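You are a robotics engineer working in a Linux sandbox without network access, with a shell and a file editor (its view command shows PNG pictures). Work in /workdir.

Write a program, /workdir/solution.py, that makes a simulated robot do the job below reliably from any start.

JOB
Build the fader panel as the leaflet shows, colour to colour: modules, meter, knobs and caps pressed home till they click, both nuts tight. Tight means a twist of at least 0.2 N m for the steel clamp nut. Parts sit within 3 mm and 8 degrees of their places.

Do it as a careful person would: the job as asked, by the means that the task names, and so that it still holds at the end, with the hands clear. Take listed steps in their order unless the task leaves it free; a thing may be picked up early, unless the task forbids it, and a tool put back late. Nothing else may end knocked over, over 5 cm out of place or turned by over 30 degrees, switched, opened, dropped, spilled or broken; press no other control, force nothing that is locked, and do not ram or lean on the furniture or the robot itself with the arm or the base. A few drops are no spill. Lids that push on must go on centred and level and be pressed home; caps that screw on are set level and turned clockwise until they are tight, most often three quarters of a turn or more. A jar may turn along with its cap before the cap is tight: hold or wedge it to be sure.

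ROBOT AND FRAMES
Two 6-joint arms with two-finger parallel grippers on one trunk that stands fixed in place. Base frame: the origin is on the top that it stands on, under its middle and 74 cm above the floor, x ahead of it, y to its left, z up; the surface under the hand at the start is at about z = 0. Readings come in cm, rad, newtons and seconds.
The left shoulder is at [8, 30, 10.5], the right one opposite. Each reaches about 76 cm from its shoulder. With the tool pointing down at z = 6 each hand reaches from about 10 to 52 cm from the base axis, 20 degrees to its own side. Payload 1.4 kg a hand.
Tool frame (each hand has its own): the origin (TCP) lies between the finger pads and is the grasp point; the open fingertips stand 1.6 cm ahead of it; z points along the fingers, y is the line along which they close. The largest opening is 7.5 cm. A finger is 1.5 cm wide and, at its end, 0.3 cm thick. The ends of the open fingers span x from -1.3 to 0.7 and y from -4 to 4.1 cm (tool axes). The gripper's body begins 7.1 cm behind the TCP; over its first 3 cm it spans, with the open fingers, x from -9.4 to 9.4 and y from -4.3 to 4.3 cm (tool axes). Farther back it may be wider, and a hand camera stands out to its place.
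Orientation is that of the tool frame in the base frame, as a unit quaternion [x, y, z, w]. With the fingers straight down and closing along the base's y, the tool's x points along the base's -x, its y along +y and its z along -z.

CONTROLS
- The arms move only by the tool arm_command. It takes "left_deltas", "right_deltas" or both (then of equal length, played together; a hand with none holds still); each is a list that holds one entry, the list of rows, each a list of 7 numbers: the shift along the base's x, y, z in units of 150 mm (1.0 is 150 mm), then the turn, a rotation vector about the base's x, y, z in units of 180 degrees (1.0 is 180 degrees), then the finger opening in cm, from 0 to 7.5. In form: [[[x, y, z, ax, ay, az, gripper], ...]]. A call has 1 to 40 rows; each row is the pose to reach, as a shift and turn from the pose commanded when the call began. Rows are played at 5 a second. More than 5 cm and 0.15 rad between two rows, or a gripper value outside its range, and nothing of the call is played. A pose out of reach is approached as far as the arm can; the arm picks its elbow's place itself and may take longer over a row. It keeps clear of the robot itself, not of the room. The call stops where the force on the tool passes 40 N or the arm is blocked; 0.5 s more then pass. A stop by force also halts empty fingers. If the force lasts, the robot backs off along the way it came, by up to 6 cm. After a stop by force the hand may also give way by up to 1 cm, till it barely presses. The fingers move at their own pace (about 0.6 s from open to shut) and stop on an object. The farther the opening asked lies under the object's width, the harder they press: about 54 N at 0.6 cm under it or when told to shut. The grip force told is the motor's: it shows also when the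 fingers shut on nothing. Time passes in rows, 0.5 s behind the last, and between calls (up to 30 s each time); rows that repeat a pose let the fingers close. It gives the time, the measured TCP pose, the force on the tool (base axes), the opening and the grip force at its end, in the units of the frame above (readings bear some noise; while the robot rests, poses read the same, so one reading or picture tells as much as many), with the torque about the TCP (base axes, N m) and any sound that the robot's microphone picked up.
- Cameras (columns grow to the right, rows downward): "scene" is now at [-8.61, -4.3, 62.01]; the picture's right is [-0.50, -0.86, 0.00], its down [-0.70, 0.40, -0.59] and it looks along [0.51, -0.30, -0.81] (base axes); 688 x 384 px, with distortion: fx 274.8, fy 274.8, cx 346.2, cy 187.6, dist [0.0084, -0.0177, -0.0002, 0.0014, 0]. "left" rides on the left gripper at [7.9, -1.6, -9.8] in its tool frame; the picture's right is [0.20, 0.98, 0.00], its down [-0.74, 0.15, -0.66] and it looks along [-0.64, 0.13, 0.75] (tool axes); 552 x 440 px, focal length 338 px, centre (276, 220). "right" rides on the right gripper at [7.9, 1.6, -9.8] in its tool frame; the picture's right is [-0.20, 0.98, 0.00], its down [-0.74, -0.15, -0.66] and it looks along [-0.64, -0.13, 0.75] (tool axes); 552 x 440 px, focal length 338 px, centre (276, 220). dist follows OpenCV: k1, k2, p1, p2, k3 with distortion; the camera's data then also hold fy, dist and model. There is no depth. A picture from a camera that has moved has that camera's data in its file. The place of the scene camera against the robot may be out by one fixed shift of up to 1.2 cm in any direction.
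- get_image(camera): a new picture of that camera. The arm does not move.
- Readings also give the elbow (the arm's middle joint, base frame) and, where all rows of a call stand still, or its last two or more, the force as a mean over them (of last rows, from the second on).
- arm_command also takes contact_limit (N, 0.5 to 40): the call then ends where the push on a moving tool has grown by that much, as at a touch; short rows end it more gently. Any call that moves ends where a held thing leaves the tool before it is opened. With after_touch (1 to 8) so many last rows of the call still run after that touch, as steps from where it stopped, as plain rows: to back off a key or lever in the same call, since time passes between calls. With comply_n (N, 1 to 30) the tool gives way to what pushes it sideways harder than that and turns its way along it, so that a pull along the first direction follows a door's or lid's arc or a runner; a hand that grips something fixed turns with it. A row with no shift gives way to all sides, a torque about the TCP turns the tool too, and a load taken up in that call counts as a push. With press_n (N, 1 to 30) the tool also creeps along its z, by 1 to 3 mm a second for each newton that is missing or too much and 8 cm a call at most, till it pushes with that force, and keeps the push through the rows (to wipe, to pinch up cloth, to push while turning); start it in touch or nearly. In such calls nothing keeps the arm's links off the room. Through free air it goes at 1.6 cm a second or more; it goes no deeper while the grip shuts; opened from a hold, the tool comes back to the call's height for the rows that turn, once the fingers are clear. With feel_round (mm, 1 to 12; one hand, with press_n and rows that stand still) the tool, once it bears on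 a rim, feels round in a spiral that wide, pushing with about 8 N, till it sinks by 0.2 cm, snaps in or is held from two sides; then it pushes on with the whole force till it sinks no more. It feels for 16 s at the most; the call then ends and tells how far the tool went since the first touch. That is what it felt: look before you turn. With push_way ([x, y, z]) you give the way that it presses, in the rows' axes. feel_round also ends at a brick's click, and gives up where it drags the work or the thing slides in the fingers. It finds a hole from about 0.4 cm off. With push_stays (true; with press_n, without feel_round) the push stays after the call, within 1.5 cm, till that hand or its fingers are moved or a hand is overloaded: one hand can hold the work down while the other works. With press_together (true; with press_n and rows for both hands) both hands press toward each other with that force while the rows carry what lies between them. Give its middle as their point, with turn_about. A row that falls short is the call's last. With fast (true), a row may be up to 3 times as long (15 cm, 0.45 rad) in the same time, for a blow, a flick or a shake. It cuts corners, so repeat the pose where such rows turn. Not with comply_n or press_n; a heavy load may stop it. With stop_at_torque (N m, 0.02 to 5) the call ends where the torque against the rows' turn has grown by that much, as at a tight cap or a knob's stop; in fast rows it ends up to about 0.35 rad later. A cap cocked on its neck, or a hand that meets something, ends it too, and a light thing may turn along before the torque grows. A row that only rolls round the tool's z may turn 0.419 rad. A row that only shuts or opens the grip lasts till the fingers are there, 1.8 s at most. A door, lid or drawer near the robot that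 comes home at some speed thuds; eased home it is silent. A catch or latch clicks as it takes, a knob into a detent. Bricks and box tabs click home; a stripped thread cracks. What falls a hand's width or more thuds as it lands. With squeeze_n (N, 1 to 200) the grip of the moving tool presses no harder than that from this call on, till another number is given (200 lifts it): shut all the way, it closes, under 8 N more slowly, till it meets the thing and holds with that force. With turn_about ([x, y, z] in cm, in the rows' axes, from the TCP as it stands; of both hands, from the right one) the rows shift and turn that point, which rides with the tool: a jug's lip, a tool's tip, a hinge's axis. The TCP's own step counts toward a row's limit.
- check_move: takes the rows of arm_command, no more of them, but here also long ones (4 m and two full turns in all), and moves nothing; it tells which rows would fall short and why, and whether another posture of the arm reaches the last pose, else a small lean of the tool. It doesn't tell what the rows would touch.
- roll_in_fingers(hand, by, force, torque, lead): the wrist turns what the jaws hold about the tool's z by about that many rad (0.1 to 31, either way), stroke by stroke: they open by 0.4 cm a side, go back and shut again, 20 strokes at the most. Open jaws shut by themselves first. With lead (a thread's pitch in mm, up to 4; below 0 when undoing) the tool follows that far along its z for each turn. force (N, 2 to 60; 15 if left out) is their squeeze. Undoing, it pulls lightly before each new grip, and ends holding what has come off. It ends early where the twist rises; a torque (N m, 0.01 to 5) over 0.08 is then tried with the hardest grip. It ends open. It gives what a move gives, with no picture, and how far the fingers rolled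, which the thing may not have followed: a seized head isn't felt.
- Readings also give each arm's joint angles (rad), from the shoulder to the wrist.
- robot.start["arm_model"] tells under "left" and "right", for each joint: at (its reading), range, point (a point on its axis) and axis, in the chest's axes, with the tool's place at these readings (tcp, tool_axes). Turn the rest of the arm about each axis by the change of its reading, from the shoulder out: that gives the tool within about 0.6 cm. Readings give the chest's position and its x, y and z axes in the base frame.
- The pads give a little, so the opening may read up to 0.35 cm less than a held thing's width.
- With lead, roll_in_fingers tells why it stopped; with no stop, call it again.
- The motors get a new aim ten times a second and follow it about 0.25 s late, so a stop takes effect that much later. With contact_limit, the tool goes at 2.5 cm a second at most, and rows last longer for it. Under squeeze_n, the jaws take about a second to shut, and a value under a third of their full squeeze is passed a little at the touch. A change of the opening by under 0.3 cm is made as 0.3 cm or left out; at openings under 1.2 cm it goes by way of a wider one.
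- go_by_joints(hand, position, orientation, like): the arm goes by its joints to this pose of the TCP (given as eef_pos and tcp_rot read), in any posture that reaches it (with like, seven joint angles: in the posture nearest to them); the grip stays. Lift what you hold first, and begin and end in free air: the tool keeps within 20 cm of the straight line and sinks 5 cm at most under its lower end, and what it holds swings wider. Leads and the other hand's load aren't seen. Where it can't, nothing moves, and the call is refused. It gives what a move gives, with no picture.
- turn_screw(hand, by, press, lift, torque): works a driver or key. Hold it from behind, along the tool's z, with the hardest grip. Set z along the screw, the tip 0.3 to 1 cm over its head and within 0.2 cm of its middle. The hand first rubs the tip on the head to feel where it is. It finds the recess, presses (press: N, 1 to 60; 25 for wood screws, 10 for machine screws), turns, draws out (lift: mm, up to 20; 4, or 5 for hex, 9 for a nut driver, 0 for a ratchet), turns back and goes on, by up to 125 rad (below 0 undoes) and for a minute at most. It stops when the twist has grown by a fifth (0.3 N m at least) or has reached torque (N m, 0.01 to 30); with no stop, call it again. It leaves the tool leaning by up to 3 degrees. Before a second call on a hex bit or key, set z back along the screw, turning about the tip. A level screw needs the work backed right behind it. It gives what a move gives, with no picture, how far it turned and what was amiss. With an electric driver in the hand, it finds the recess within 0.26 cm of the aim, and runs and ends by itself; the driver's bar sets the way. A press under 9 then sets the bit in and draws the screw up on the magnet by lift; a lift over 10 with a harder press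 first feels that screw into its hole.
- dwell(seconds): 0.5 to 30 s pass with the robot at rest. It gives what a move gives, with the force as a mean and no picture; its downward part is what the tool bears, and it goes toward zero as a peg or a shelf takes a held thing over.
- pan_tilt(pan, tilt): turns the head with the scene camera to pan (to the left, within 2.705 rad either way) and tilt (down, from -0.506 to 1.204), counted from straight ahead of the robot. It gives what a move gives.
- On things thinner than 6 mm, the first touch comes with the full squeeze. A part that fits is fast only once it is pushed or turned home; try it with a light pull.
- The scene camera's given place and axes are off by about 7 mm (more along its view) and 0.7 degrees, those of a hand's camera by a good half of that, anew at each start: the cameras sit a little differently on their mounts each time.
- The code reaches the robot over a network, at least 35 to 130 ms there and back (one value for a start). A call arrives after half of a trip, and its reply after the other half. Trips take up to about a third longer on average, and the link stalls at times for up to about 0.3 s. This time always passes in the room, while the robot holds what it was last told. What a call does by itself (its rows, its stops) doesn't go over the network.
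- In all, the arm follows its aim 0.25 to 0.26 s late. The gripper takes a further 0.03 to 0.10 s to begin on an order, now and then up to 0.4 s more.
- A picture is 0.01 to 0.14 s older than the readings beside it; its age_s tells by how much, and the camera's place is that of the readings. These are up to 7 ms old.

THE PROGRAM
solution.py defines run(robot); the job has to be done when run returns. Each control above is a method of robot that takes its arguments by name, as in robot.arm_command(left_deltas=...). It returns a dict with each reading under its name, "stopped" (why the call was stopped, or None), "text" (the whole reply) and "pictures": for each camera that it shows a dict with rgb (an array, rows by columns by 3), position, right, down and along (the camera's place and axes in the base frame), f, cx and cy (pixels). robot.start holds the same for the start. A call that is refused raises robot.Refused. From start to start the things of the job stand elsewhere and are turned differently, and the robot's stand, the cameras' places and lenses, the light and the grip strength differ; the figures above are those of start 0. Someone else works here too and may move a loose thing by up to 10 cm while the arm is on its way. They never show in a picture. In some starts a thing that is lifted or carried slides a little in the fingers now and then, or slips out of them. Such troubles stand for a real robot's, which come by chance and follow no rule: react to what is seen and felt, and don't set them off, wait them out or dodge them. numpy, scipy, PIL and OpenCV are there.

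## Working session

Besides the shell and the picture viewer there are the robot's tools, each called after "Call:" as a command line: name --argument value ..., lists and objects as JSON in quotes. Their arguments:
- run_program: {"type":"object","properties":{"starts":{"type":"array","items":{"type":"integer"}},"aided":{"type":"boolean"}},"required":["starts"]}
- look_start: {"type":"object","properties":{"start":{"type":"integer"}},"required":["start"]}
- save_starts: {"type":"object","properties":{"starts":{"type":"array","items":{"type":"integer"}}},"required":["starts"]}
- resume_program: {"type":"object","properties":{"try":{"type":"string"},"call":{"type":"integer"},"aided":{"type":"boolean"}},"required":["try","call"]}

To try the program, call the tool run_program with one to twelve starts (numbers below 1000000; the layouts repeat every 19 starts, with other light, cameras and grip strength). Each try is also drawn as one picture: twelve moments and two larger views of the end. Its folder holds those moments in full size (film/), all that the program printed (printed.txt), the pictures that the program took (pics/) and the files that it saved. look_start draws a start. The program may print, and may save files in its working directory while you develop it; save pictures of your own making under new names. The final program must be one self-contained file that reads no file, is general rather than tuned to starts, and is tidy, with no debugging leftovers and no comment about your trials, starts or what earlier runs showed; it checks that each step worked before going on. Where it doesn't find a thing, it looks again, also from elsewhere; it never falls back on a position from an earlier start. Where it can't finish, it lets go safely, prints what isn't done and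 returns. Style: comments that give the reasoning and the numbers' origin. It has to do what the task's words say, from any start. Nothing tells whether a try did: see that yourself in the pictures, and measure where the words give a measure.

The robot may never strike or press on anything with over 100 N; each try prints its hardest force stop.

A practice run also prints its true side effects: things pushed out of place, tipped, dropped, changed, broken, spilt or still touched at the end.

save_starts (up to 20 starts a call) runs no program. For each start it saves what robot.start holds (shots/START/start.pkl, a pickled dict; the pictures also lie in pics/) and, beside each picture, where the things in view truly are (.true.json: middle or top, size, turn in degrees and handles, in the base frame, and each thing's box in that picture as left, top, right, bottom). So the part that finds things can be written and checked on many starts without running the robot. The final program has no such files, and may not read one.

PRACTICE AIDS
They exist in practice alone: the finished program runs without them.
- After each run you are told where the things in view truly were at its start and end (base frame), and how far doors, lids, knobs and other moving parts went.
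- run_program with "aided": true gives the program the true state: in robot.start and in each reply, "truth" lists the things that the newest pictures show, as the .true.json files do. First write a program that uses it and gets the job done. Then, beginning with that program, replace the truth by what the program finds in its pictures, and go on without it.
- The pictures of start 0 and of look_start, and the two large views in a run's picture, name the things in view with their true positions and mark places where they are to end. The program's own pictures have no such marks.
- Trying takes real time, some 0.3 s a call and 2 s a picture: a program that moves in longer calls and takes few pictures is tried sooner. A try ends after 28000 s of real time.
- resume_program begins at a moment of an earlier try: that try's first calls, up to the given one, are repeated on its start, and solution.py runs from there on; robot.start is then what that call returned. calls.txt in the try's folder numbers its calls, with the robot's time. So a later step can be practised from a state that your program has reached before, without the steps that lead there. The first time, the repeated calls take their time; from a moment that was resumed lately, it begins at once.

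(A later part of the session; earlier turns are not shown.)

```bash
cd /workdir; cat src/HEAD.txt src/a_geometry.py src/b_vision.py
```

```text
"""Builds the fader panel: four modules, the meter, the clamp bar with its two nuts, knobs and caps.

The arms' readings are off by up to a centimetre and the parts fit to half a millimetre, so
the work goes by the hand cameras. Edge models of the console and the parts are fitted to
their pictures. Sightings of the console calibrate each arm; over the console, one picture
shows both the held part and its place, which takes the arm's errors out of the aim.

Each part is looked at from close by, taken, aimed, dipped to see whether it enters, pressed
until it clicks, and looked at once more after the fingers have left. A part that lies on its
side or beyond the right arm's reach is first laid down better.
"""
import contextlib
import functools
import itertools
import re
import time  # DEV

import cv2
import numpy as np
from scipy.spatial import ConvexHull
from scipy.spatial.transform import Rotation

# ---------------------------------------------------------------------------
# Poses are 4 x 4 matrices; lengths are in cm, angles in rad.
# ---------------------------------------------------------------------------

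DEG = np.pi / 180
EX, EY, EZ = np.eye(3)


def unit(v):
    v = np.asarray(v, float)
    return v / np.maximum(np.linalg.norm(v, axis=-1, keepdims=True), 1e-12)


def rotation(vector):
    return cv2.Rodrigues(np.asarray(vector, float).reshape(3, 1))[0]


def rotation_vector(R):
    return Rotation.from_matrix(R).as_rotvec()


def pose(position=(0, 0, 0), R=np.eye(3)):
    """One pose, or an array of them."""
    T = np.zeros(np.broadcast_shapes(np.shape(position)[:-1], R.shape[:-2]) + (4, 4))
    T[..., :3, :3], T[..., :3, 3], T[..., 3, 3] = R, position, 1
    return T


def flat_pose(x, y, z, yaw=0.0):
    return pose((x, y, z), rotation(yaw * EZ))


def turn(vector):
    return pose(R=rotation(vector))


def inverse(T):
    return pose(-T[:3, :3].T @ T[:3, 3], T[:3, :3].T)


def apply(T, points):
    return np.asarray(points, float) @ T[:3, :3].T + T[:3, 3]


def shifted(T, by):
    """T moved by a vector of the outer frame."""
    return pose(by) @ T


def small_pose(six):
    """The pose of a shift and a rotation vector."""
    return pose(six[:3], rotation(six[3:]))


def six_of(T):
    return np.r_[T[:3, 3], rotation_vector(T[:3, :3])]


def gap(A, B):
    """Shift and turn, in the outer frame's axes, that bring pose A to pose B."""
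    return np.r_[B[:3, 3] - A[:3, 3], rotation_vector(B[:3, :3] @ A[:3, :3].T)]


def nudged(T, six):
    """The converse of gap()."""
    return pose(T[:3, 3] + six[:3], rotation(six[3:]) @ T[:3, :3])


def yaw_of(T):
    return np.arctan2(T[1, 0] - T[0, 1], T[0, 0] + T[1, 1])


def wrap(angle):
    return (angle + np.pi) % (2 * np.pi) - np.pi


def angle_between(a, b):
    return np.arccos(np.clip(unit(a) @ unit(b), -1, 1))


def adjoint(T):
    """Carries small motions (shift, turn) from the axes of T into the outer frame."""
    A = np.zeros((6, 6))
    A[:3, :3] = A[3:, 3:] = T[:3, :3]
    A[:3, 3:] = np.cross(T[:3, 3], T[:3, :3].T).T
    return A


def spread(frame, shift, twist):
    """Covariance of a pose that is uncertain along and about the axes of frame."""
    S = adjoint(frame) * np.r_[np.broadcast_to(shift, 3), np.broadcast_to(twist, 3)]
    return S @ S.T


def carried(T, covariance):
    return adjoint(T) @ covariance @ adjoint(T).T
from a_geometry import *

# ---------------------------------------------------------------------------
# Edge models, and fitting them to a picture.
# ---------------------------------------------------------------------------

# Across an edge, towards a face of such a colour, this mix of R, G and B grows.
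# The mix for blue is nought for the duller blue of the mat.
KEYS = {None: (0, 0, 0), "light": (1, 1, 1), "dark": (-1, -1, -1),
        "red": (1, -0.6, -0.4), "yellow": (0.6, 0.4, -1), "green": (-0.6, 1, -0.4),
        "blue": (-0.2, -1, 0.9)}


class Solid:
    """A convex body, which hides what is behind it and is in the fingers' way."""

    def __init__(self, corners, planes=None):
        self.corners = np.asarray(corners, float)
        if planes is None:
            planes = np.unique(ConvexHull(self.corners).equations.round(5), axis=0)
        self.planes = planes

    def moved(self, T):
        return Solid(apply(T, self.corners), self.planes @ inverse(T))

    def clearance(self, points):
        """A lower bound of the points' distance from the body; below 0 inside it."""
        return (points @ self.planes[:, :3].T + self.planes[:, 3]).max(axis=-1)


def box_solid(low, high):
    planes = np.c_[np.r_[np.eye(3), -np.eye(3)], np.r_[-np.asarray(high, float), low]]
    return Solid(list(itertools.product(*zip(low, high))), planes)


class Shape:
    """Points along the edges of a rigid thing, its solids, and its paint: (corners, colour).

    Each point has its edge's direction, the normals of the two faces that meet
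    there, a radius (a rounded edge is seen that far out from the point), the way
    into the first face, and colour keys for when the edge is an outline or a crease.
    """

    FIELDS = ("point", "along", "face1", "face2", "inward", "radius", "outline_key",
              "crease_key", "weight")
    VECTORS = ("along", "face1", "face2", "inward")

    def __init__(self, step=0.4):
        self.step = step
        self.solids, self.paint = [], []
        for name in self.FIELDS:
            setattr(self, name, np.zeros(0 if name in ("radius", "weight") else (0, 3)))

    def add(self, point, along, face1, face2, inward, radius=0.0, outline=None, crease=None,
            weight=1.0):
        n = len(point)
        # The points of one edge share their errors, so a long edge counts less per point.
        values = (point, along, face1, face2, inward, radius, KEYS[outline], KEYS[crease],
                  weight / np.sqrt(n))
        for name, value in zip(self.FIELDS, values):
            old = getattr(self, name)
            setattr(self, name, np.concatenate([old, np.broadcast_to(value, (n,) + old.shape[1:])]))

    def line(self, a, b, face1, face2, inward=None, **style):
        a, b = np.asarray(a, float), np.asarray(b, float)
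        n = max(2, int(np.linalg.norm(b - a) / self.step + 0.437))
        share = (np.arange(n) + 1.0) / (n + 1)
        inward = -np.asarray(face2, float) if inward is None else inward
        self.add(a + share[:, None] * (b - a), unit(b - a), face1, face2, inward, **style)

    def rectangle(self, x0, x1, y0, y1, z):
        """The sides of a level rectangle, each with its outward normal."""
        return [((x0, y0, z), (x0, y1, z), -EX), ((x1, y0, z), (x1, y1, z), EX),
                ((x0, y0, z), (x1, y0, z), -EY), ((x0, y1, z), (x1, y1, z), EY)]

    def box(self, x0, x1, y0, y1, z0, z1, colour=None, crease=None, round_by=0.0, edges="tsb",
            weight=1.0):
        """A block; edges tells which count: top, sides (the upright ones), bottom."""
        self.solids.append(box_solid((x0, y0, z0), (x1, y1, z1)))
        self.paint.append((self.solids[-1].corners, colour))
        r = round_by
        x0, x1, y0, y1 = x0 + r, x1 - r, y0 + r, y1 - r
        style = dict(radius=r, outline=colour, weight=weight)
        for letter, z, up in (("t", z1 - r, EZ), ("b", z0 + r, -EZ)):
            if letter in edges:
                for a, b, out in self.rectangle(x0, x1, y0, y1, z):
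                    self.line(a, b, up, out, crease=crease if letter == "t" else None, **style)
        if "s" in edges:
            for (x, nx), (y, ny) in itertools.product(((x0, -EX), (x1, EX)), ((y0, -EY), (y1, EY))):
                self.line((x, y, z0 + r), (x, y, z1 - r), nx, ny, **style)

    def patch(self, x0, x1, y0, y1, z, colour, up=EZ, weight=1.0):
        """A rectangle printed on a level face."""
        self.paint.append((np.array(list(itertools.product((x0, x1), (y0, y1), (z,)))), colour))
        for a, b, out in self.rectangle(x0, x1, y0, y1, z):
            self.line(a, b, up, up, inward=-out, crease=colour, weight=weight)

    def pocket(self, x0, x1, y0, y1, z):
        """The rim of a recess, whose walls are darker than the face round it."""
        for a, b, out in self.rectangle(x0, x1, y0, y1, z):
            self.line(a, b, EZ, -out, outline="light", crease="light")

    def round_points(self, x, y, z, radius):
        n = max(12, 4 * int(2 * np.pi * radius / self.step / 4 + 0.437))
        angle = np.arange(n) * 2 * np.pi / n
        out = np.c_[np.cos(angle), np.sin(angle), np.zeros(n)]
        return (x, y, z) + radius * out, np.cross(EZ, out), out

    def ring(self, x, y, z, radius, up=EZ, weight=1.0, **style):
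        """The rim of a round end."""
        point, along, out = self.round_points(x, y, z, radius)
        self.add(point, along, up, out, -out, weight=2 * weight, **style)

    def disc(self, x, y, z, radius, colour, up=EZ, weight=1.0):
        """A round mark or hole on a level face."""
        point, along, out = self.round_points(x, y, z, radius)
        self.add(point, along, up, up, -out, crease=colour, weight=2 * weight)

    def shaft(self, x, y, z0, z1, radius, colour=None, weight=1.0):
        """The side of a cylinder, which is seen as two outlines."""
        for side in (1, -1):
            self.line((x, y, z0), (x, y, z1), np.zeros(3), np.zeros(3), radius=side * radius,
                      outline=colour, weight=weight)
        angle = np.arange(12) * np.pi / 6
        self.solids.append(Solid([(x + radius * np.cos(a), y + radius * np.sin(a), z)
                                  for a in angle for z in (z0, z1)]))
        self.paint.append((self.solids[-1].corners, colour))

    def moved(self, T):
        out = Shape(self.step)
        for name in self.FIELDS:
            value = getattr(self, name)
            setattr(out, name, value @ T[:3, :3].T if name in self.VECTORS else value)
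        out.point = apply(T, self.point)
        out.solids = [solid.moved(T) for solid in self.solids]
        out.paint = [(apply(T, corners), colour) for corners, colour in self.paint]
        return out

    @classmethod
    def joined(cls, shapes):
        out = cls()
        for name in cls.FIELDS:
            setattr(out, name, np.concatenate([getattr(s, name) for s in shapes]))
        out.solids = [solid for s in shapes for solid in s.solids]
        out.paint = [coat for s in shapes for coat in s.paint]
        return out


def hidden(points, solids, grow):
    """Which points (camera frame) lie behind one of the solids, each grown by grow."""
    if not solids or not len(points):
        return np.zeros(len(points), bool)
    planes = np.concatenate([s.planes for s in solids]).astype(np.float32)
    first = np.cumsum([0] + [len(s.planes) for s in solids[:-1]])
    rate = planes[:, :3] @ points.T.astype(np.float32)
    rate[np.abs(rate) < 1e-6] = 1e-6
    share = (grow - planes[:, 3:]) / rate
    enter = np.maximum.reduceat(np.where(rate < 0, share, 0), first)
    leave = np.minimum.reduceat(np.where(rate > 0, share, 1), first)
    return (enter < leave).any(axis=0)


class Picture:
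    """An image with its lens. blockers are solids in the camera's frame, such as the fingers."""

    def __init__(self, data, name="scene"):
        self.name, self.rgb = name, np.asarray(data["rgb"], np.uint8)
        self.height, self.width = self.rgb.shape[:2]
        self.focal = np.array([data["f"], data.get("fy", data["f"])], float)
        self.centre = np.array([data["cx"], data["cy"]]) - 0.5
        self.dist = np.asarray(data["dist"], float) if "dist" in data else None
        axes = np.c_[data["right"], data["down"], data["along"]]
        self.given = pose(data["position"], Rotation.from_matrix(axes).as_matrix())
        self.camera = self.given
        self.blockers = []
        grey = self.soft.mean(axis=2)
        self.grain = max(0.15, 1.5 * float(np.median(np.abs(np.diff(grey, axis=1)))))

    @property
    @functools.lru_cache(maxsize=3)
    def soft(self):
        return cv2.GaussianBlur(self.rgb.astype(np.float32), (0, 0), 0.7)

    @property
    @functools.lru_cache(maxsize=1)
    def edge_field(self):
        """Strength and direction of the edges, as the cosine and sine of twice their normal's angle."""
        dx, dy = (cv2.Sobel(self.soft, cv2.CV_32F, *order, scale=0.25) for order in ((1, 0), (0, 1)))
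        xx, xy, yy = (dx * dx).sum(2), (dx * dy).sum(2), (dy * dy).sum(2)
        clear = 4 * (2.5 * self.grain + 0.025 * self.soft.mean(axis=2)) ** 2
        return cv2.GaussianBlur(np.dstack([xx - yy, 2 * xy]) / (xx + yy + clear)[..., None], (0, 0), 1.3)

    def project(self, points):
        xy = points[..., :2] / np.maximum(points[..., 2:], 0.5)
        if self.dist is not None:
            k1, k2, p1, p2, k3 = self.dist
            x, y = xy[..., 0], xy[..., 1]
            r2 = np.minimum(x * x + y * y, 3.0)
            bulge = 1 + r2 * (k1 + r2 * (k2 + r2 * k3))
            xy = np.stack([x * bulge + 2 * p1 * x * y + p2 * (r2 + 2 * x * x),
                           y * bulge + p1 * (r2 + 2 * y * y) + 2 * p2 * x * y], axis=-1)
        return xy * self.focal + self.centre

    def pixel(self, points):
        """Where points of the base frame appear."""
        return self.project(apply(inverse(self.camera), points))

    def on_level(self, pixel, z):
        """The points at height z (base frame) that pixels show."""
        xy = (np.asarray(pixel, float) - self.centre) / self.focal
        if self.dist is not None:
            xy = cv2.undistortPoints(xy.reshape(-1, 1, 2), np.eye(3), self.dist).reshape(xy.shape)
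        ray = xy @ self.camera[:3, :2].T + self.camera[:3, 2]
        return self.camera[:3, 3] + ray * (np.asarray(z)[..., None] - self.camera[2, 3]) / np.minimum(ray[..., 2:], -1e-3)

    def inside(self, uv, border=3):
        return ((uv >= border) & (uv <= (self.width - 1 - border, self.height - 1 - border))).all(-1)

    def shows(self, points, solids=(), grow=0.1):
        """Which points (base frame) are in view, hidden neither by blockers nor by these solids."""
        back = inverse(self.camera)
        local = apply(back, points)
        seen = (local[:, 2] > 2) & self.inside(self.project(local))
        seen[seen] = ~hidden(local[seen], self.blockers + [s.moved(back) for s in solids], grow)
        return seen

    def sample(self, uv, image=None):
        """Colours, or the values of another image, at an array (n, m, 2) of places."""
        image = self.soft if image is None else image
        return cv2.remap(image, uv.astype(np.float32), None, cv2.INTER_LINEAR,
                         borderMode=cv2.BORDER_REPLICATE)


class Edges:
    """The edge points of a shape that a picture shows when the shape is at T (camera frame)."""

    def __init__(self, picture, shape, T, blockers=(), anywhere=False):
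        R = T[:3, :3].T
        point, along = apply(T, shape.point), shape.along @ R
        face1, face2, inward = shape.face1 @ R, shape.face2 @ R, shape.inward @ R
        sight = unit(point)
        seen1, seen2 = -(face1 * sight).sum(1), -(face2 * sight).sum(1)
        across = unit(np.cross(along, sight))
        curved = ~shape.face1.any(axis=1)
        outline = curved | (seen1 * seen2 < 0)
        away = np.where(curved, np.sign(shape.radius), np.sign(((face1 + face2) * across).sum(1)))
        point = point + across * (away * np.abs(shape.radius) * outline)[:, None]
        inward = np.where(outline[:, None], -across * away[:, None], inward)
        # A face seen edge-on brings two edges too close together to tell apart.
        keep = curved | (np.maximum(seen1, seen2) > 0.15)
        keep &= outline | ((shape.radius == 0) & (np.minimum(seen1, seen2) > 0.12))
        keep &= (point[:, 2] > 2) & (np.abs((along * sight).sum(1)) < 0.97)
        if not anywhere:
            keep &= picture.inside(picture.project(point))
        index = np.flatnonzero(keep)
        near = point[index] - 0.05 * sight[index]
        covered = hidden(near, [s.moved(T) for s in shape.solids], -0.02)
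        covered |= hidden(near - 0.25 * sight[index], list(blockers), 0.08)
        covered |= hidden(point[index], picture.blockers, 0.09)
        self.index = index = index[~covered]
        self.point, self.weight, self.outline = point[index], shape.weight[index], outline[index]
        self.uv = picture.project(self.point)
        self.tangent = unit(picture.project(self.point + 0.01 * along[index]) - self.uv)
        normal = self.tangent[:, ::-1] * (1, -1)
        into = picture.project(self.point + 0.01 * inward[index]) - self.uv
        self.normal = normal * np.where((normal * into).sum(1) < 0, -1, 1)[:, None]
        self.key = unit(np.where(self.outline[:, None], shape.outline_key[index],
                                 shape.crease_key[index]))
        # How far each point moves across its edge, in pixels, for a small motion of the shape.
        depth = self.point[:, 2:]
        scaled = self.normal * picture.focal
        pull = np.c_[scaled, -(scaled * self.point[:, :2] / depth).sum(1)] / depth
        self.motion = np.c_[pull, np.cross(self.point, pull)]

    def __len__(self):
        return len(self.index)

    def profiles(self, picture, reach):
        """Edge strength (0 to 1) and raw contrast at half-pixel steps across each edge."""
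        steps = np.arange(-2 * reach - 1, 2 * reach + 2) * 0.5
        places = self.uv[:, None] + steps[None, :, None] * self.normal[:, None]
        colour = sum(picture.sample(places + k * self.tangent[:, None]) for k in (-1.5, 0, 1.5)) / 3
        change = colour[:, 2:] - colour[:, :-2]
        contrast = np.linalg.norm(change, axis=2)
        keyed = np.einsum("nsc,nc->ns", change, self.key)
        contrast[(keyed < 0.1 * contrast) & self.key.any(axis=1)[:, None]] = 0
        contrast[~picture.inside(places[:, 1:-1], 1)] = 0
        # What counts as a clear edge scales with the grain and with the brightness there.
        clear = 2.5 * picture.grain + 0.025 * colour[:, 1:-1].mean(axis=2)
        return steps[1:-1], contrast ** 2 / (contrast ** 2 + 2 * clear ** 2), contrast

    def match(self, picture, doubt):
        """Offset of the likeliest edge from each point, and its strength."""
        doubt = np.broadcast_to(doubt, len(self))
        steps, strength, contrast = self.profiles(picture, int(min(12, 2 + 2.5 * doubt.max())))
        peak = np.zeros_like(contrast, bool)
        peak[:, 1:-1] = (contrast[:, 1:-1] > contrast[:, :-2]) & (contrast[:, 1:-1] >= contrast[:, 2:])
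        merit = peak * strength * contrast ** 0.5 * np.exp(-0.5 * (steps / doubt[:, None]) ** 2)
        best = np.clip(merit.argmax(axis=1), 1, len(steps) - 2)
        row = np.arange(len(self))
        a, b, c = (contrast[row, best + k] for k in (-1, 0, 1))
        offset = steps[best] + np.clip(0.25 * (c - a) / np.maximum(2 * b - a - c, 1e-6), -0.25, 0.25)
        return offset, strength[row, best] * peak[row, best]


def root(covariance):
    values, vectors = np.linalg.eigh(covariance)
    return vectors * np.sqrt(np.maximum(values, 1e-14))


class Fit:
    """A shape's pose T in the camera's frame, from its edges and a prior (T0, covariance).

    support is the share of the visible edge points that found an edge where the fit
    puts them, count their number; information tells what the picture alone fixes.
    """

    NOISE = 0.35  # px: error of one whole edge

    def __init__(self, picture, shape, T0, covariance, blockers=(), start=None, search=True):
        self.T, self.covariance = T0 if start is None else start, covariance
        self.support, self.count, self.information = 0.0, 0, np.zeros((6, 6))
        S = root(covariance)
        z = np.zeros(6) if start is None else np.linalg.solve(S, six_of(start @ inverse(T0)))
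        doubts = (1.5, 1.0, 0.8, 0.8) if search else (2.5, 1.5, 1.0, 0.8, 0.8)
        for round_ in range(2 * search + len(doubts)):
            edges = Edges(picture, shape, self.T, blockers)
            if len(edges) < 6:
                return
            J = edges.motion @ S
            if round_ < 2 * search:
                step = self.search(picture, edges, J, z, 1.0 if round_ == 0 else 0.4)
            else:
                doubt = doubts[round_ - 2 * search]
                offset, strength = edges.match(picture, doubt)
                step = np.zeros(6)
                for _ in range(4):
                    miss = (offset - J @ step) / (0.7 * doubt)
                    w = edges.weight * strength / (1 + miss ** 2) ** 2 / self.NOISE ** 2
                    H = J.T @ (w[:, None] * J) + np.eye(6)
                    step = np.linalg.solve(H, J.T @ (w * offset) - z)
            z = z + step
            self.T = small_pose(S @ step) @ self.T
        self.covariance = S @ np.linalg.solve(H, S.T)
        self.information = edges.motion.T @ (w[:, None] * edges.motion)
        self.strain = float(np.linalg.norm(z))
        self.edges, self.found = edges, strength * (np.abs(offset - J @ step) < 1.0)
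        self.count = len(edges)
        self.support = float(np.average(self.found, weights=edges.weight))

    @staticmethod
    def search(picture, edges, J, z, width):
        """The step that puts most points on edges: a random search that narrows down."""
        pick = np.unique(np.linspace(0, len(edges) - 1, 400).astype(int))
        size = width * np.linalg.norm(J, axis=1)
        reach = int(np.clip(3 * np.percentile(size, 80) + 2, 3, 45))
        strength = edges.profiles(picture, reach)[1][pick]
        J, weight, row = J[pick], edges.weight[pick] * len(edges) / len(pick), np.arange(len(pick))
        random = np.random.default_rng(0)
        best, steps = np.zeros((1, 6)), random.normal(size=(1500, 6)) * width
        # Directions in which the points move much are narrowed first.
        gain, axes = np.linalg.eigh(J.T @ J / len(J))
        for blur in np.geomspace(max(0.8, reach / 7), 0.6, 5):
            table = cv2.GaussianBlur(strength, (2 * int(5 * blur) + 1, 1), 2 * blur, sigmaY=0.1,
                                     borderType=cv2.BORDER_CONSTANT) * np.sqrt(max(1, blur))
            steps = np.r_[best, steps]
            at = np.clip(np.rint(2 * (steps @ J.T + reach)).astype(int), 0, 4 * reach)
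            score = table[row, at] @ weight - 0.25 * ((steps + z) ** 2).sum(1)
            best = steps[np.argsort(-score)[:12]]
            jitter = np.minimum(0.5 * width, 0.6 * blur / np.sqrt(gain + 1e-9))
            steps = np.repeat(best, 50, axis=0) + (random.normal(size=(600, 6)) * jitter) @ axes.T
        return best[0]


def best_fit(picture, shape, T0, covariance, blockers=(), tries=6, enough=0.7):
    """Fit() from several starts, for a prior so wide that it may lock on the wrong edges."""
    random, S = np.random.default_rng(1), root(covariance)
    best = Fit(picture, shape, T0, covariance, blockers)
    for _ in range(tries - 1):
        if best.support >= enough:
            break
        fit = Fit(picture, shape, T0, covariance, blockers, start=small_pose(S @ random.normal(size=6)) @ T0)
        best = max(best, fit, key=lambda f: f.support * min(f.count, 60))
    return best
```

```bash
cd /workdir; cat src/c_models.py src/d_arm.py
```

```text
from b_vision import *

# ---------------------------------------------------------------------------
# The things of the job. Sizes are triangulated from hand camera pictures.
# Each frame has its origin in the middle of the thing's underside, z up.
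# ---------------------------------------------------------------------------

COLOURS = ("red", "yellow", "blue", "green")  # the bays, from left (+y) to right
MAT = 1.0  # top of the parts board over the table
DECK = 4.37  # top of the console over the table
BAY_FLOOR = 1.95
MODULE_SEAT = 2.055  # a module hangs by its face plate, just clear of the floor
BAY_Y = {colour: (1.5 - i) * 4.2 for i, colour in enumerate(COLOURS)}
PLATE = 2.68  # top of a module's face plate
POST_X = {"knob": 5.3, "fader cap": -2.59, "keycap": -6.72}
STUD_X, STUD_Y, STUD_TOP = 8.3, 9.7, 7.12
METER_X, METER_Y = -2.0, -13.3


def console_shape():
    """Origin on the table under the middle of the four bays; the studs are towards +x."""
    s = Shape(0.5)
    s.box(-10.19, 10.19, -17.19, 11.19, MAT, DECK)
    s.solids = [box_solid((x0, -17.19, MAT), (x1, 11.19, DECK)) for x0, x1 in ((-10.19, -7.57), (7.57, 10.19))]
    walls = [11.19]
    for colour, y in BAY_Y.items():
        s.pocket(-7.57, 7.57, y - 1.87, y + 1.87, DECK)
        s.patch(-1.02, 5.02, y - 0.42, y + 0.42, BAY_FLOOR, "yellow", weight=0.5)
        s.patch(-9.97, -8.85, y - 1.71, y + 1.71, DECK, colour)
        walls += [y + 1.87, y - 1.87]
    walls.append(-17.19)
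    s.solids += [box_solid((-10.19, a, MAT), (10.19, b, DECK)) for a, b in zip(walls[1::2], walls[::2])]
    s.pocket(METER_X - 3.37, METER_X + 3.37, METER_Y - 2.37, METER_Y + 2.37, DECK)
    for side in (1, -1):
        s.shaft(STUD_X, side * STUD_Y, DECK, STUD_TOP - 0.2, 0.295, weight=0.5)
    return s


def module_shape(colour):
    s = Shape(0.4)
    s.box(-8.58, 8.58, -2.035, 2.035, PLATE - 0.31, PLATE, colour="light", edges="tb")
    s.box(-7.45, 7.45, -1.78, 1.78, 0, PLATE - 0.31, edges="sb", weight=0.5)
    s.box(0.65, 2.56, -1.27, 1.27, PLATE, 4.11, colour=colour)
    x = POST_X["fader cap"]
    s.patch(x - 2.57, x + 2.57, -0.16, 0.16, PLATE, "dark")
    s.step = 0.25
    s.box(x - 0.7, x + 0.7, -0.405, 0.405, PLATE, 2.73, colour="dark", edges="tb")
    s.box(x - 0.375, x + 0.375, -0.145, 0.145, 2.73, 3.57, edges="t", weight=0.3)
    x = POST_X["keycap"]
    s.box(x - 0.712, x + 0.712, -0.712, 0.712, PLATE, 2.73, colour="dark", edges="tb")
    s.box(x - 0.241, x + 0.241, -0.241, 0.241, 2.73, 3.425, colour=colour, edges="ts")
    x = POST_X["knob"]
    s.ring(x, 0, 2.87, 0.56, weight=0.5)
    s.shaft(x, 0, 2.87, 3.7, 0.295, weight=0.3)
    return s


def meter_shape(colour=None):
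    s = Shape(0.4)
    s.box(-3.6, 3.6, -2.58, 2.58, 1.91, 3.49, round_by=0.19)
    s.box(-3.26, 3.26, -2.26, 2.26, 0, 1.91, edges="sb")
    s.patch(-0.9, 2.89, -2.207, 2.207, 3.49, "light")
    s.step = 0.2
    s.disc(-2.1, 0, 3.49, 0.36, "light")
    return s


def bar_shape(colour=None):
    s = Shape(0.5)
    s.box(-1.0, 1.0, -10.79, 10.79, 0, 0.88)
    s.step = 0.2
    for side in (1, -1):
        s.disc(0, side * STUD_Y, 0.88, 0.34, "dark")
    return s


def gripper_solids(opening):
    """What the hand camera sees of fingers and gripper, in the tool's frame."""
    tip = [(0.78, -0.08, 1.45), (0.78, 0.3, 1.45), (-0.55, -0.08, 1.4), (-0.55, 0.3, 1.4)]
    knee = [(0.78, 0.76, -1.38), (0.78, 0.05, -1.38), (-2.9, 0.05, -1.38), (-1, 0.76, -1.38)]
    base = [(0.78, 2.45, -5), (0.78, 2.45, -7), (0.78, 0.25, -7), (-7, 0.25, -6), (-7, 0.25, -7), (-3, 2.45, -7)]
    solids = [box_solid((-5, -7, -9), (0.85, 7, -6.4))]
    for side in (1, -1):
        solids += [Solid((np.array(part) + (0, opening / 2, 0)) * (1, side, 1)) for part in (tip + knee, knee + base)]
    return solids


def finger_shape(hand, opening):
    """The edges of the fingers that the hand camera sees clearly; it sits off to one side."""
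    s = Shape(0.25)
    near = 1 if hand == "right" else -1
    for side in (1, -1):
        out = side * EY

        def edge(a, b, face1, face2):
            a, b = ((np.array(p) + (0, opening / 2, 0)) * (1, side, 1) for p in (a, b))
            s.line(a, b, unit(face1), unit(face2))

        edge((0.73, 0.277, 1.4), (0.73, 0.735, -1.38), EX, out + 0.2 * EZ - 0.4 * EX)
        edge((0.73, 0.735, -1.38), (0.73, 2.3, -5.09), EX, out + 0.5 * EZ - 0.4 * EX)
        if side != near or opening > 4:
            edge((-0.54, -0.056, 1.4), (-5.2, 0.23, -4), -out, EZ - EX)
            edge((0.73, -0.056, 1.4), (-0.54, -0.056, 1.4), -out, EZ)
        elif opening < 2.2:
            edge((0.73, -0.056, 1.4), (0.73, 0.28, -5.2), EX, -out)
    return s


def knob_shape(colour):
    s = Shape(0.2)
    s.shaft(0, 0, 0.88, 1.55, 0.793, colour)
    s.shaft(0, 0, 0.02, 0.88, 0.79)
    s.ring(0, 0, 1.55, 0.793, outline=colour)
    s.ring(0, 0, 0.02, 0.79, up=-EZ)
    s.disc(0, 0, 0, 0.31, None, up=-EZ, weight=0.2)
    point, along, out = s.round_points(0, 0, 0.88, 0.793)
    s.add(point, along, out, out, EZ, crease=colour, weight=3)
    return s


def fader_shape(colour):
    s = Shape(0.2)
    s.box(-1.191, 1.191, -0.684, 0.684, 0.01, 1.28, colour=colour)
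    s.patch(-0.1, 0.1, -0.656, 0.656, 1.32, "light")
    return s


def key_shape(colour):
    s = Shape(0.2)
    s.box(-0.931, 0.931, -0.931, 0.931, 0.02, 1.065, colour=colour)
    s.patch(-0.559, 0.559, -0.559, 0.559, 1.115, "light")
    return s


def nut_shape(colour=None):
    """A knurled head on a collar. Its faces mirror the room, but the chamfer is lighter than both."""
    s = Shape(0.22)
    s.shaft(0, 0, 0.36, 1.146, 1.27, weight=0.5)
    s.shaft(0, 0, 0, 0.36, 0.75, weight=0.3)
    s.solids.append(Solid(s.solids[0].corners * (0.95, 0.95, 1) + 0.154 * EZ))
    s.ring(0, 0, 1.3, 1.22, weight=2, crease="dark")
    point, along, out = s.round_points(0, 0, 1.146, 1.255)
    s.add(point, along, out, out, -EZ, crease="dark", weight=2)
    s.ring(0, 0, 0.36, 1.255, up=-EZ, weight=0.5)
    s.ring(0, 0, 0, 0.75, up=-EZ, weight=0.5)
    s.disc(0, 0, 1.3, 0.318, None)
    s.disc(0, 0, 0, 0.318, None, up=-EZ)
    return s


class Kind:
    """A sort of part.

    mark    its point that is easy to spot in a picture
    turns   in how many ways, round its z, it is the same; round ones get 24
    rests   its other ways of lying on a level, as turns from upright
    grips   (middle, closing direction, width) for the fingers
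    bite    how far past that middle the fingertips may go
    seat    its height over the table when it is home
    brim    the height at which it meets its recess or post
    foot    half the length and width of what has to fit there
    play    how far off that may be set down
    """

    def __init__(self, name, shape_of, mark, turns, rests, grips, bite, seat, brim, foot, play):
        self.name, self.mark, self.turns = name, np.array(mark, float), turns
        self.shapes = {colour: shape_of(colour) for colour in COLOURS + (None,)}
        self.corners = np.concatenate([s.corners for s in self.shapes[None].solids])
        self.middle = (self.corners.min(axis=0) + self.corners.max(axis=0)) / 2
        self.small = bool(np.ptp(self.corners, axis=0).max() < 3)
        self.limit = 0.55 if self.small else 0.4  # of the doubt with which it is still taken for found
        self.rests = [np.eye(3)] + [rotation(v) for v in rests]
        self.grips = [(np.array(p, float), axis, width) for p, axis, width in grips]
        self.bite, self.seat, self.brim, self.play = bite, seat, brim, play
        self.feet = np.array([(x, y, 0) for x in (foot[0], -foot[0]) for y in (foot[1], -foot[1])], float)
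        # Points all over it, for tests of clearance.
        points = np.r_[self.corners, self.shapes[None].point]
        self.points = points[np.unique(np.rint(points / 0.9), axis=0, return_index=True)[1]]
        self.spins = np.array([turn(2 * np.pi * k / turns * EZ) for k in range(turns)])

    def plain(self, T):
        """Of the like poses of a round part, the one with y level."""
        if self.turns < 24:
            return T
        z = T[:3, 2]
        y = unit(np.cross(EZ, z) if abs(z[2]) < 0.99 else np.cross(z, EX))
        R = np.c_[np.cross(y, z), y, z]
        return pose(apply(T, self.middle) - R @ self.middle, R)


def round_grips(z, width):
    return [((0, 0, z), rotation(k * np.pi / 12 * EZ) @ EY, width) for k in range(12)]


SIDE_X, SIDE_Y, OVER = np.pi / 2 * EX, np.pi / 2 * EY, np.pi * EY
PANEL = MODULE_SEAT + PLATE
MODULE = Kind("module", module_shape, (1.6, 0, 3.7), 1, [1.47 * EX, -1.47 * EX],
              [((1.6, 0, 3.45), EY, 2.55), ((1.6, 0, 3.45), EX, 1.92)],
              0.5, MODULE_SEAT, DECK, (7.45, 1.78), 0.1)
METER = Kind("meter", meter_shape, (1.0, 0, 3.49), 1, [], [((0, 0, 2.7), EY, 5.16)],
             0.5, 2.52, DECK, (3.26, 2.26), 0.1)
BAR = Kind("clamp bar", bar_shape, (0, STUD_Y, 0.88), 2, [],
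           [((0, y, 0.44), EX, 2.0) for y in (0, 1.5, -1.5)], 0.25, PANEL, STUD_TOP, (0, STUD_Y), 0.07)
NUT = Kind("nut", nut_shape, (0, 0, 1.3), 24, [SIDE_Y, OVER],
           round_grips(0.8, 2.52) + [((0, 0, 0.65), EZ, 1.3)], 0.9, PANEL + 0.88, STUD_TOP, (0, 0), 0.07)
KNOB = Kind("knob", knob_shape, (0, 0, 1.22), 24, [SIDE_Y, OVER],
            round_grips(0.83, 1.6) + [((0, 0, 0.83), EZ, 1.66)], 0.9, 4.98, 5.82, (0, 0), 0.06)
FADER = Kind("fader cap", fader_shape, (0, 0, 0.65), 2, [SIDE_X, SIDE_Y, OVER],
             [((0, 0, 0.65), axis, width) for axis, width in ((EY, 1.4), (EX, 2.4), (EZ, 1.3))],
             0.9, 4.92, 5.65, (0.6, 0.3), 0.08)
KEY = Kind("keycap", key_shape, (0, 0, 0.55), 4, [SIDE_Y, OVER],
           [((0, 0, 0.55), axis, width) for axis, width in ((EY, 1.9), (EX, 1.9), (EZ, 1.1))],
           0.9, 4.94, 5.5, (0.4, 0.4), 0.055)
CAPS = (KNOB, FADER, KEY)
CONSOLE = console_shape()

# (kind, colour, x, y in the console's frame), step by step as the leaflet shows them.
STEPS = [[(MODULE, colour, 0, y) for colour, y in BAY_Y.items()],
         [(METER, None, METER_X, METER_Y)],
         [(BAR, None, STUD_X, 0)],
         [(NUT, None, STUD_X, y) for y in (STUD_Y, -STUD_Y)],
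         *([(kind, colour, POST_X[kind.name], y) for colour, y in BAY_Y.items()] for kind in CAPS)]
from c_models import *

# ---------------------------------------------------------------------------
# An arm: where it truly is, and how to get it to a pose in spite of friction.
# ---------------------------------------------------------------------------

OPEN = 7.5
TIP = 1.48  # the fingertips' place along the tool's z, from touching the console


class Chain:
    """The arm's joints, from robot.start["arm_model"]."""

    MOVING = [0, 1, 3, 4, 5, 6]  # the third of the seven readings is a dummy

    def __init__(self, start, hand):
        model = start["arm_model"][hand]
        chest = pose(start["chest position"], np.array(start["chest axes"]).T)
        self.at, self.range = (np.array(model[k])[self.MOVING] for k in ("at", "range"))
        self.points = apply(chest, np.array(model["point"])[self.MOVING])
        self.axes = unit(np.array(model["axis"])[self.MOVING] @ chest[:3, :3].T)
        axes = Rotation.from_matrix(np.array(model["tool_axes"]).T).as_matrix()
        self.tool = chest @ pose(model["tcp"], axes)
        # With these readings the upper arm stands upright and the rest points along +x.
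        self.square = np.array([0, 0, np.pi / 2, 0, np.pi / 2, 0])
        tool, axes, points = self.frames(self.square)
        self.sign = np.sign([axes[0, 2], axes[1, 1], axes[2, 1], axes[3, 1], axes[4, 2], axes[5, 0]])
        self.foot = points[0]
        wrist = np.array([points[4, 0], points[0, 1], points[5, 2]])
        self.wrist_in_tool = apply(inverse(tool), wrist)
        self.tool_axes = tool[:3, :3]
        # The arm's plane as complex numbers: outward + 1j * upward.
        plane = [complex(p[0] - self.foot[0], p[2]) for p in (*points[1:4], wrist)]
        self.shoulder, self.links = plane[0], np.diff(plane)

    def frames(self, q):
        """The tool's pose, and each joint's axis and a point on it."""
        R, t = np.eye(3), np.zeros(3)
        axes, points = np.empty((6, 3)), np.empty((6, 3))
        for j, angle in enumerate(np.asarray(q) - self.at):
            axes[j], points[j] = R @ self.axes[j], R @ self.points[j] + t
            R = R @ rotation(self.axes[j] * angle)
            t = points[j] - R @ self.points[j]
        return pose(t, R) @ self.tool, axes, points

    def forward(self, q):
        return self.frames(q)[0]

    def jacobian(self, q, point=None):
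        """Shift of a point (the TCP if none is given) and turn, per rad of each joint."""
        T, axes, points = self.frames(q)
        return np.r_[np.cross(axes, (T[:3, 3] if point is None else point) - points).T, axes.T]

    def solve(self, T):
        """Joint angles (elbow up) for a tool pose or an array of them; NaN where the arm is too short."""
        x, y, z = np.moveaxis(T[..., :3, :3] @ self.wrist_in_tool + T[..., :3, 3] - self.foot * (1, 1, 0), -1, 0)
        heading = np.arctan2(y, x)
        R = np.moveaxis(T[..., :3, :3] @ self.tool_axes.T, (-2, -1), (0, 1))
        out = np.cos(heading) * R[0] + np.sin(heading) * R[1]
        across = np.cos(heading) * R[1] - np.sin(heading) * R[0]
        pitch = np.arctan2(-R[2, 0], out[0])
        swing = np.arcsin(np.clip(across[0], -1, 1))
        roll = np.arctan2(-across[2], across[1])
        upper, fore, hand = self.links
        span = np.hypot(x, y) + 1j * z - self.shoulder - hand * np.exp(-1j * pitch)
        bend = (abs(span) ** 2 - abs(upper) ** 2 - abs(fore) ** 2) / (2 * abs(upper) * abs(fore))
        elbow = np.arccos(np.clip(bend, -1, 1)) + np.angle(fore / upper)
        lift = np.angle((upper + fore * np.exp(-1j * elbow)) / span)
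        angles = np.stack([heading, lift, elbow, wrap(pitch - lift - elbow), swing, roll], axis=-1)
        return np.where(np.abs(bend)[..., None] < 1, self.square + self.sign * angles, np.nan)

    def leeway(self, q):
        """How near (rad) the joints come to their ends; below 0 where they can't get there."""
        return np.nan_to_num(np.minimum(q - self.range[:, 0], self.range[:, 1] - q).min(axis=-1), nan=-1)

    def within(self, q, margin):
        return np.clip(q, self.range[:, 0] + margin, self.range[:, 1] - margin)

    def weight_torque(self, q):
        """Rough torque (N m) of the arm's own weight on each joint; it only scales the sag."""
        T, axes, p = self.frames(q)
        centres = np.array([(p[1] + p[2]) / 2, (p[2] + p[3]) / 2, p[3], p[4], apply(T, -11 * EZ)])
        weights = np.triu(np.tile([13.7, 9.8, 4.4, 3.9, 8.8], (6, 1)), -1)
        levers = weights @ centres - weights.sum(1)[:, None] * p
        return (axes[:, 1] * levers[:, 0] - axes[:, 0] * levers[:, 1]) / 100


class Calibration:
    """What lies between the joint readings and the true poses of tool and camera.

    A state is (readings, the side of its backlash that each joint is on).
    """

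    ZERO, FOOT, SAG, LASH, MOUNT = (slice(k, k + 6) for k in range(0, 30, 6))
    # Usual values and their spread. The task gives 2 to 6 degrees for the tool and about
    # 4 mm for the camera; sag (rad per N m) and backlash are from pictures of the console.
    USUAL = np.r_[np.zeros(12), np.array([0, 0, 0, 0.4, 0.7, 0]) * DEG,
                  np.array([0.15, 0.04, 0.02, 0.05, 0.08, 0.09]) * DEG, np.zeros(6)]
    SPREAD = np.r_[np.array([1.5, 1.5, 1.5, 2.5, 2.5, 2.5]) * DEG, 1.3, 1.3, 0.6, np.array([0.25, 0.25, 0.8]) * DEG,
                   np.array([0.001, 0.05, 0.08, 0.3, 0.3, 0.1]) * DEG, np.full(6, 0.05 * DEG),
                   np.full(3, 0.3), np.full(3, 0.3 * DEG)]
    # The right camera in its tool frame; the left one is its mirror image.
    RIGHT_MOUNT = small_pose(np.array([7.87, 1.623, -9.853, -0.5154, -0.6319, 1.6895]))

    def __init__(self, chain, hand):
        self.chain = chain
        self.design = self.RIGHT_MOUNT
        if hand == "left":
            self.design = np.diag([1, -1, 1, 1]) @ self.design @ np.diag([-1, 1, 1, 1])
        self.value, self.covariance = self.USUAL.copy(), np.diag(self.SPREAD ** 2)
        self.sightings = []
        self.drift = np.eye(4)  # what the last picture showed beyond the model; it holds only near there

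    @property
    def mount(self):
        return self.design @ small_pose(self.value[self.MOUNT])

    def slack(self, q, side):
        """True joint angles less their readings."""
        v = self.value
        return v[self.ZERO] + v[self.SAG] * self.chain.weight_torque(q) - v[self.LASH] * side

    @property
    def base(self):
        return self.drift @ small_pose(self.value[self.FOOT])

    def tool(self, q, side=0.0):
        return self.base @ self.chain.forward(q + self.slack(q, side))

    def rough_readings(self, poses):
        """The joint readings for many poses at once, the sag left out."""
        return self.chain.solve(inverse(self.base) @ poses) - self.value[self.ZERO]

    def readings(self, T):
        """The joint readings with which the tool truly is at T, or None."""
        q = self.rough_readings(T)
        return None if np.isnan(q[0]) else q - self.value[self.SAG] * self.chain.weight_torque(q)

    def expect(self, state, place):
        """A thing's pose in the camera, its change with each parameter, and its scatter.

        A state of None stands for a thing that is at that place in the tool's frame.
        """
        if state is None:
            J = np.c_[np.zeros((6, 24)), -np.eye(6)]
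            return inverse(self.mount) @ place, J, spread(inverse(self.mount), 0.06, 0.25 * DEG)
        q, side = state
        back = inverse(self.tool(q, side) @ self.mount)
        joints = -adjoint(back @ self.base) @ self.chain.jacobian(q + self.slack(q, side), np.zeros(3))
        J = np.c_[joints, -adjoint(back), joints * self.chain.weight_torque(q), -joints * side, -np.eye(6)]
        # The readings come in steps of 0.1 degrees.
        scatter = joints @ joints.T * (0.06 * DEG) ** 2 + spread(np.eye(4), 0.02, 0.03 * DEG)
        return back @ place, J, scatter

    def prior(self, state, place):
        T, J, scatter = self.expect(state, place)
        return T, J @ self.covariance @ J.T + scatter

    def learn(self, state, place, fit):
        """Adds a sighting of a thing whose place is known, and solves for all of them anew."""
        self.sightings.append((state, place, fit.T, np.linalg.inv(fit.information + 1e-3 * np.eye(6))))
        del self.sightings[12:-40]
        for _ in range(3 if len(self.sightings) < 8 else 1):
            H, g = np.diag(self.SPREAD ** -2), (self.USUAL - self.value) / self.SPREAD ** 2
            for state, place, seen, blur in self.sightings:
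                T, J, scatter = self.expect(state, place)
                miss, W = six_of(seen @ inverse(T)), np.linalg.inv(scatter + blur)
                if seen is not fit.T:
                    W = W / max(1.0, miss @ W @ miss / 20)
                H, g = H + J.T @ W @ J, g + J.T @ W @ miss
            self.covariance = np.linalg.inv(H)
            self.value = self.value + self.covariance @ g


class Arm:
    """Drives one arm by its joints.

    A joint follows its command (aim) only when that leads it by more than its friction
    allows, so every move is commanded that much farther. The lead that each joint needs,
    backwards and forwards, is learnt from where the moves end.
    """

    DRAG = np.array([0.007, 0.016, 0.012, 0.009, 0.012, 0.009])  # rad, from step responses
    STIFFNESS = np.array([80, 85, 75, 7, 7, 7.0])  # N m per rad, from pressing on the console
    SLIP = 0.0025  # rad: scatter of the place where a joint sticks again
    STEP = np.array([4.6, 0.14])  # a row may go 5 cm and 0.15 rad
    SUBSETS = np.array(list(itertools.product((0, 1), repeat=6)), bool)[1:]

    def __init__(self, robot, hand):
        self.robot, self.hand = robot, hand
        self.chain = Chain(robot.start, hand)
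        self.model = Calibration(self.chain, hand)
        self.q, self.side = self.joints_in(robot.start), np.zeros(6)
        self.aim, self.aim_known = self.q.copy(), False
        self.leads = np.array([-self.DRAG, self.DRAG])
        self.grip, self.parked, self.load = OPEN, False, None
        self.clicks = 0
        self.read(robot.start)

    def joints_in(self, reply):
        return np.array(reply[self.hand + "_joint angles"])[Chain.MOVING]

    @property
    def lash(self):
        return np.maximum(self.model.value[Calibration.LASH], 2e-4)

    @property
    def state(self):
        return self.q.copy(), self.side.copy()

    @property
    def here(self):
        """The joint readings that stand for the present pose, backlash taken out."""
        return self.q - self.lash * self.side

    @property
    def tool(self):
        return self.model.tool(self.q, self.side)

    def moved_to(self, q):
        self.side = np.clip(self.side + (q - self.q) / self.lash, -1, 1)
        self.q = q

    def read(self, reply):
        self.reply = reply
        self.moved_to(self.joints_in(reply))
        self.opening = reply[self.hand + "_opening"]
        self.force = np.array(reply.get(self.hand + "_mean force", reply[self.hand + "_wrist_force"]))  # DEV
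        self.clicks += any(word in str(reply.get("heard")) for word in ("snap", "click"))
        return reply

    def relax(self):
        """Takes all push off the joints. It commands them outright, while rows only tell changes."""
        aim = self.chain.within(self.q + self.leads.mean(axis=0), 0.01)
        T = self.chain.forward(aim)
        try:
            self.read(self.robot.go_by_joints(hand=self.hand, position=T[:3, 3].tolist(),
                                              orientation=Rotation.from_matrix(T[:3, :3]).as_quat().tolist(),
                                              like=np.insert(aim, 2, 0.0).tolist()))
            self.aim, self.aim_known = aim, not self.reply["stopped"]
        except self.robot.Refused:
            # So near its own body, the arm has to leave by rows from the command that it has.
            pass

    def rows(self, aims):
        origin = self.chain.forward(self.aim)
        return {self.hand + "_deltas": [[np.r_[gap(origin, self.chain.forward(aim)) / np.repeat([15, np.pi], 3),
                                               self.grip].tolist() for aim in aims]]}

    def may_go(self, path, opening):
        """Whether the robot's guard against meeting itself lets the arm go along these readings."""
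        grip, self.grip = self.grip, opening
        rows = self.rows(list(np.linspace(self.aim, path[0], 7)[1:-1]) + list(path))
        self.grip = grip
        try:
            answer = self.robot.check_move(**rows)["text"]
        except self.robot.Refused:
            return True
        short = re.search(r"fall short: row ([\d, ]+)", answer)
        if not short:
            return True
        # The five rows before the path are no planned way, so it doesn't matter if they are barred.
        numbers = [int(n) for n in short[1].replace(",", " ").split()]
        return numbers[-1] <= 5 or numbers[0] <= 5 and "another posture" in answer

    def command(self, aims, free=True, **options):
        """Plays joint commands as rows. free tells that the tool touches nothing at the end."""
        steps, last, most = [], self.aim, self.STEP * (3 if options.get("fast") else 1)
        for aim in aims:
            n, size = 0, 1.0
            while size >= 1:
                n = max(n + 1, int(n * size))
                between = [last + (aim - last) * k / n for k in range(n + 1)]
                poses = [self.chain.forward(q) for q in between]
                size = max((np.linalg.norm(gap(A, B).reshape(2, 3), axis=1) / most).max()
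                           for A, B in zip(poses, poses[1:]))
            steps, last = steps + between[1:], aim
        before = self.q
        for first in range(0, len(steps), 40):
            part = steps[first:first + 40]
            reply = self.robot.arm_command(**self.rows(part), **options)
            if not reply["stopped"]:
                for aim in part[:-1]:
                    self.moved_to(np.clip(self.q, aim - self.leads[1], aim - self.leads[0]))
            self.aim = part[-1].copy()
            self.read(reply)
            # A stop or a row that falls short sets the command back to where the arm is.
            if reply["stopped"] or "out of reach" in reply["text"] or free and np.abs(self.aim - self.q).max() > 0.09:
                self.aim, self.aim_known = self.q.copy(), False
                return reply
        if free and self.aim_known:
            lead = self.aim - self.q
            for way, sign in enumerate((-1, 1)):
                # A joint that slid shows its lead; one that should have shows that it needs more.
                shown = ((np.abs(self.q - before) > 0.003) & (sign * self.side > 0.5) & (sign * lead > 0)
                         | (sign * (lead - self.leads[way]) > 0))
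                change = np.clip(lead - self.leads[way], -0.008, 0.008)
                self.leads[way] = np.clip(self.leads[way] + 0.5 * shown * change, -3 * self.DRAG, 3 * self.DRAG)
        return reply

    def leading(self, path):
        """The commands with which the joints pass along a path of readings."""
        aims, last, aim = [], self.here, self.q + self.leads.mean(axis=0)
        for q in path:
            moves = np.abs(q - last) > 0.001
            aim = np.where(moves, q + np.where(q > last, self.leads[1] + self.lash, self.leads[0] - self.lash), aim)
            last = np.where(moves, q, last)
            aims.append(aim)
        return aims

    def follow(self, path, **options):
        if not self.aim_known:
            self.relax()
        return self.command(self.leading(path), **options)

    def reaches(self, T, margin=0.05):
        """The readings for a pose, if no joint comes nearer than margin to its end."""
        q = self.model.readings(T)
        return None if q is None or self.chain.leeway(q) < margin else q

    def line(self, goal, step=1.5, origin=None):
        """The readings along the straight line to a pose; None if it leaves the arm's reach."""
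        origin = self.tool if origin is None else origin
        way = gap(origin, goal)
        n = int(max(np.linalg.norm(way[:3]) / step, np.linalg.norm(way[3:]) / 0.1)) + 1
        path = [self.reaches(nudged(origin, way * k / n), 0.015) for k in range(1, n + 1)]
        return None if any(q is None for q in path) else path

    def settle(self, goal, shift=0.1, twist=1.0 * DEG, point=np.zeros(3), tries=6):
        """Small corrections until a point of the tool is near its goal; both bounds may be per axis."""
        q = self.model.readings(goal)
        bounds = np.r_[np.broadcast_to(shift, 3), np.broadcast_to(twist, 3)]
        J = self.chain.jacobian(q, apply(self.chain.forward(q), point)) / bounds[:, None]
        for _ in range(tries):
            miss = J @ (q - self.here)
            if miss @ miss < 1:
                return
            # Each joint that is moved adds its scatter, so only those move that are worth it.
            best, step = miss @ miss, None
            for joints in self.SUBSETS:
                A = J[:, joints]
                change = np.linalg.solve(A.T @ A + np.eye(joints.sum()) / 0.05 ** 2, A.T @ miss)
                cost = ((miss - A @ change) ** 2).sum() + (A ** 2).sum() * self.SLIP ** 2
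                if cost < best and np.abs(change).min() > 0.0011:
                    best, step = cost, np.eye(6)[:, joints] @ change
            if step is None:
                return
            self.follow([self.here + step])

    def lowered(self, q, point, depth):
        """Readings with a point of the tool that much lower, by the shoulder alone.

        That joint is level with the work, and while the others stick they add no scatter.
        """
        return q + np.eye(6)[1] * depth / -self.chain.jacobian(q, apply(self.chain.forward(q), point))[2, 1]

    def pushing(self, q, point, force, twist=0.0):
        """The command with which a point of the tool, which is at the readings q, pushes down (N)
        and twists clockwise (N m)."""
        J = self.chain.jacobian(q, apply(self.chain.forward(q), point))
        torque = -force * J[2] / 100 - twist * J[5]
        drag = np.clip(torque / self.STIFFNESS, -self.DRAG, self.DRAG)
        return self.chain.within(q + self.leads.mean(axis=0) + drag + torque / self.STIFFNESS, 0.01)

    def set_grip(self, opening, **options):
        self.grip = float(np.clip(opening, 0, OPEN))
        return self.command([self.aim], free=False, **options)

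    def picture(self):
        picture = Picture(self.robot.get_image(camera=self.hand)["pictures"][self.hand], self.hand)
        picture.state = self.state
        picture.camera = self.tool @ self.model.mount
        back = inverse(self.model.mount)
        picture.blockers = [solid.moved(back) for solid in gripper_solids(self.opening)]
        return picture
```

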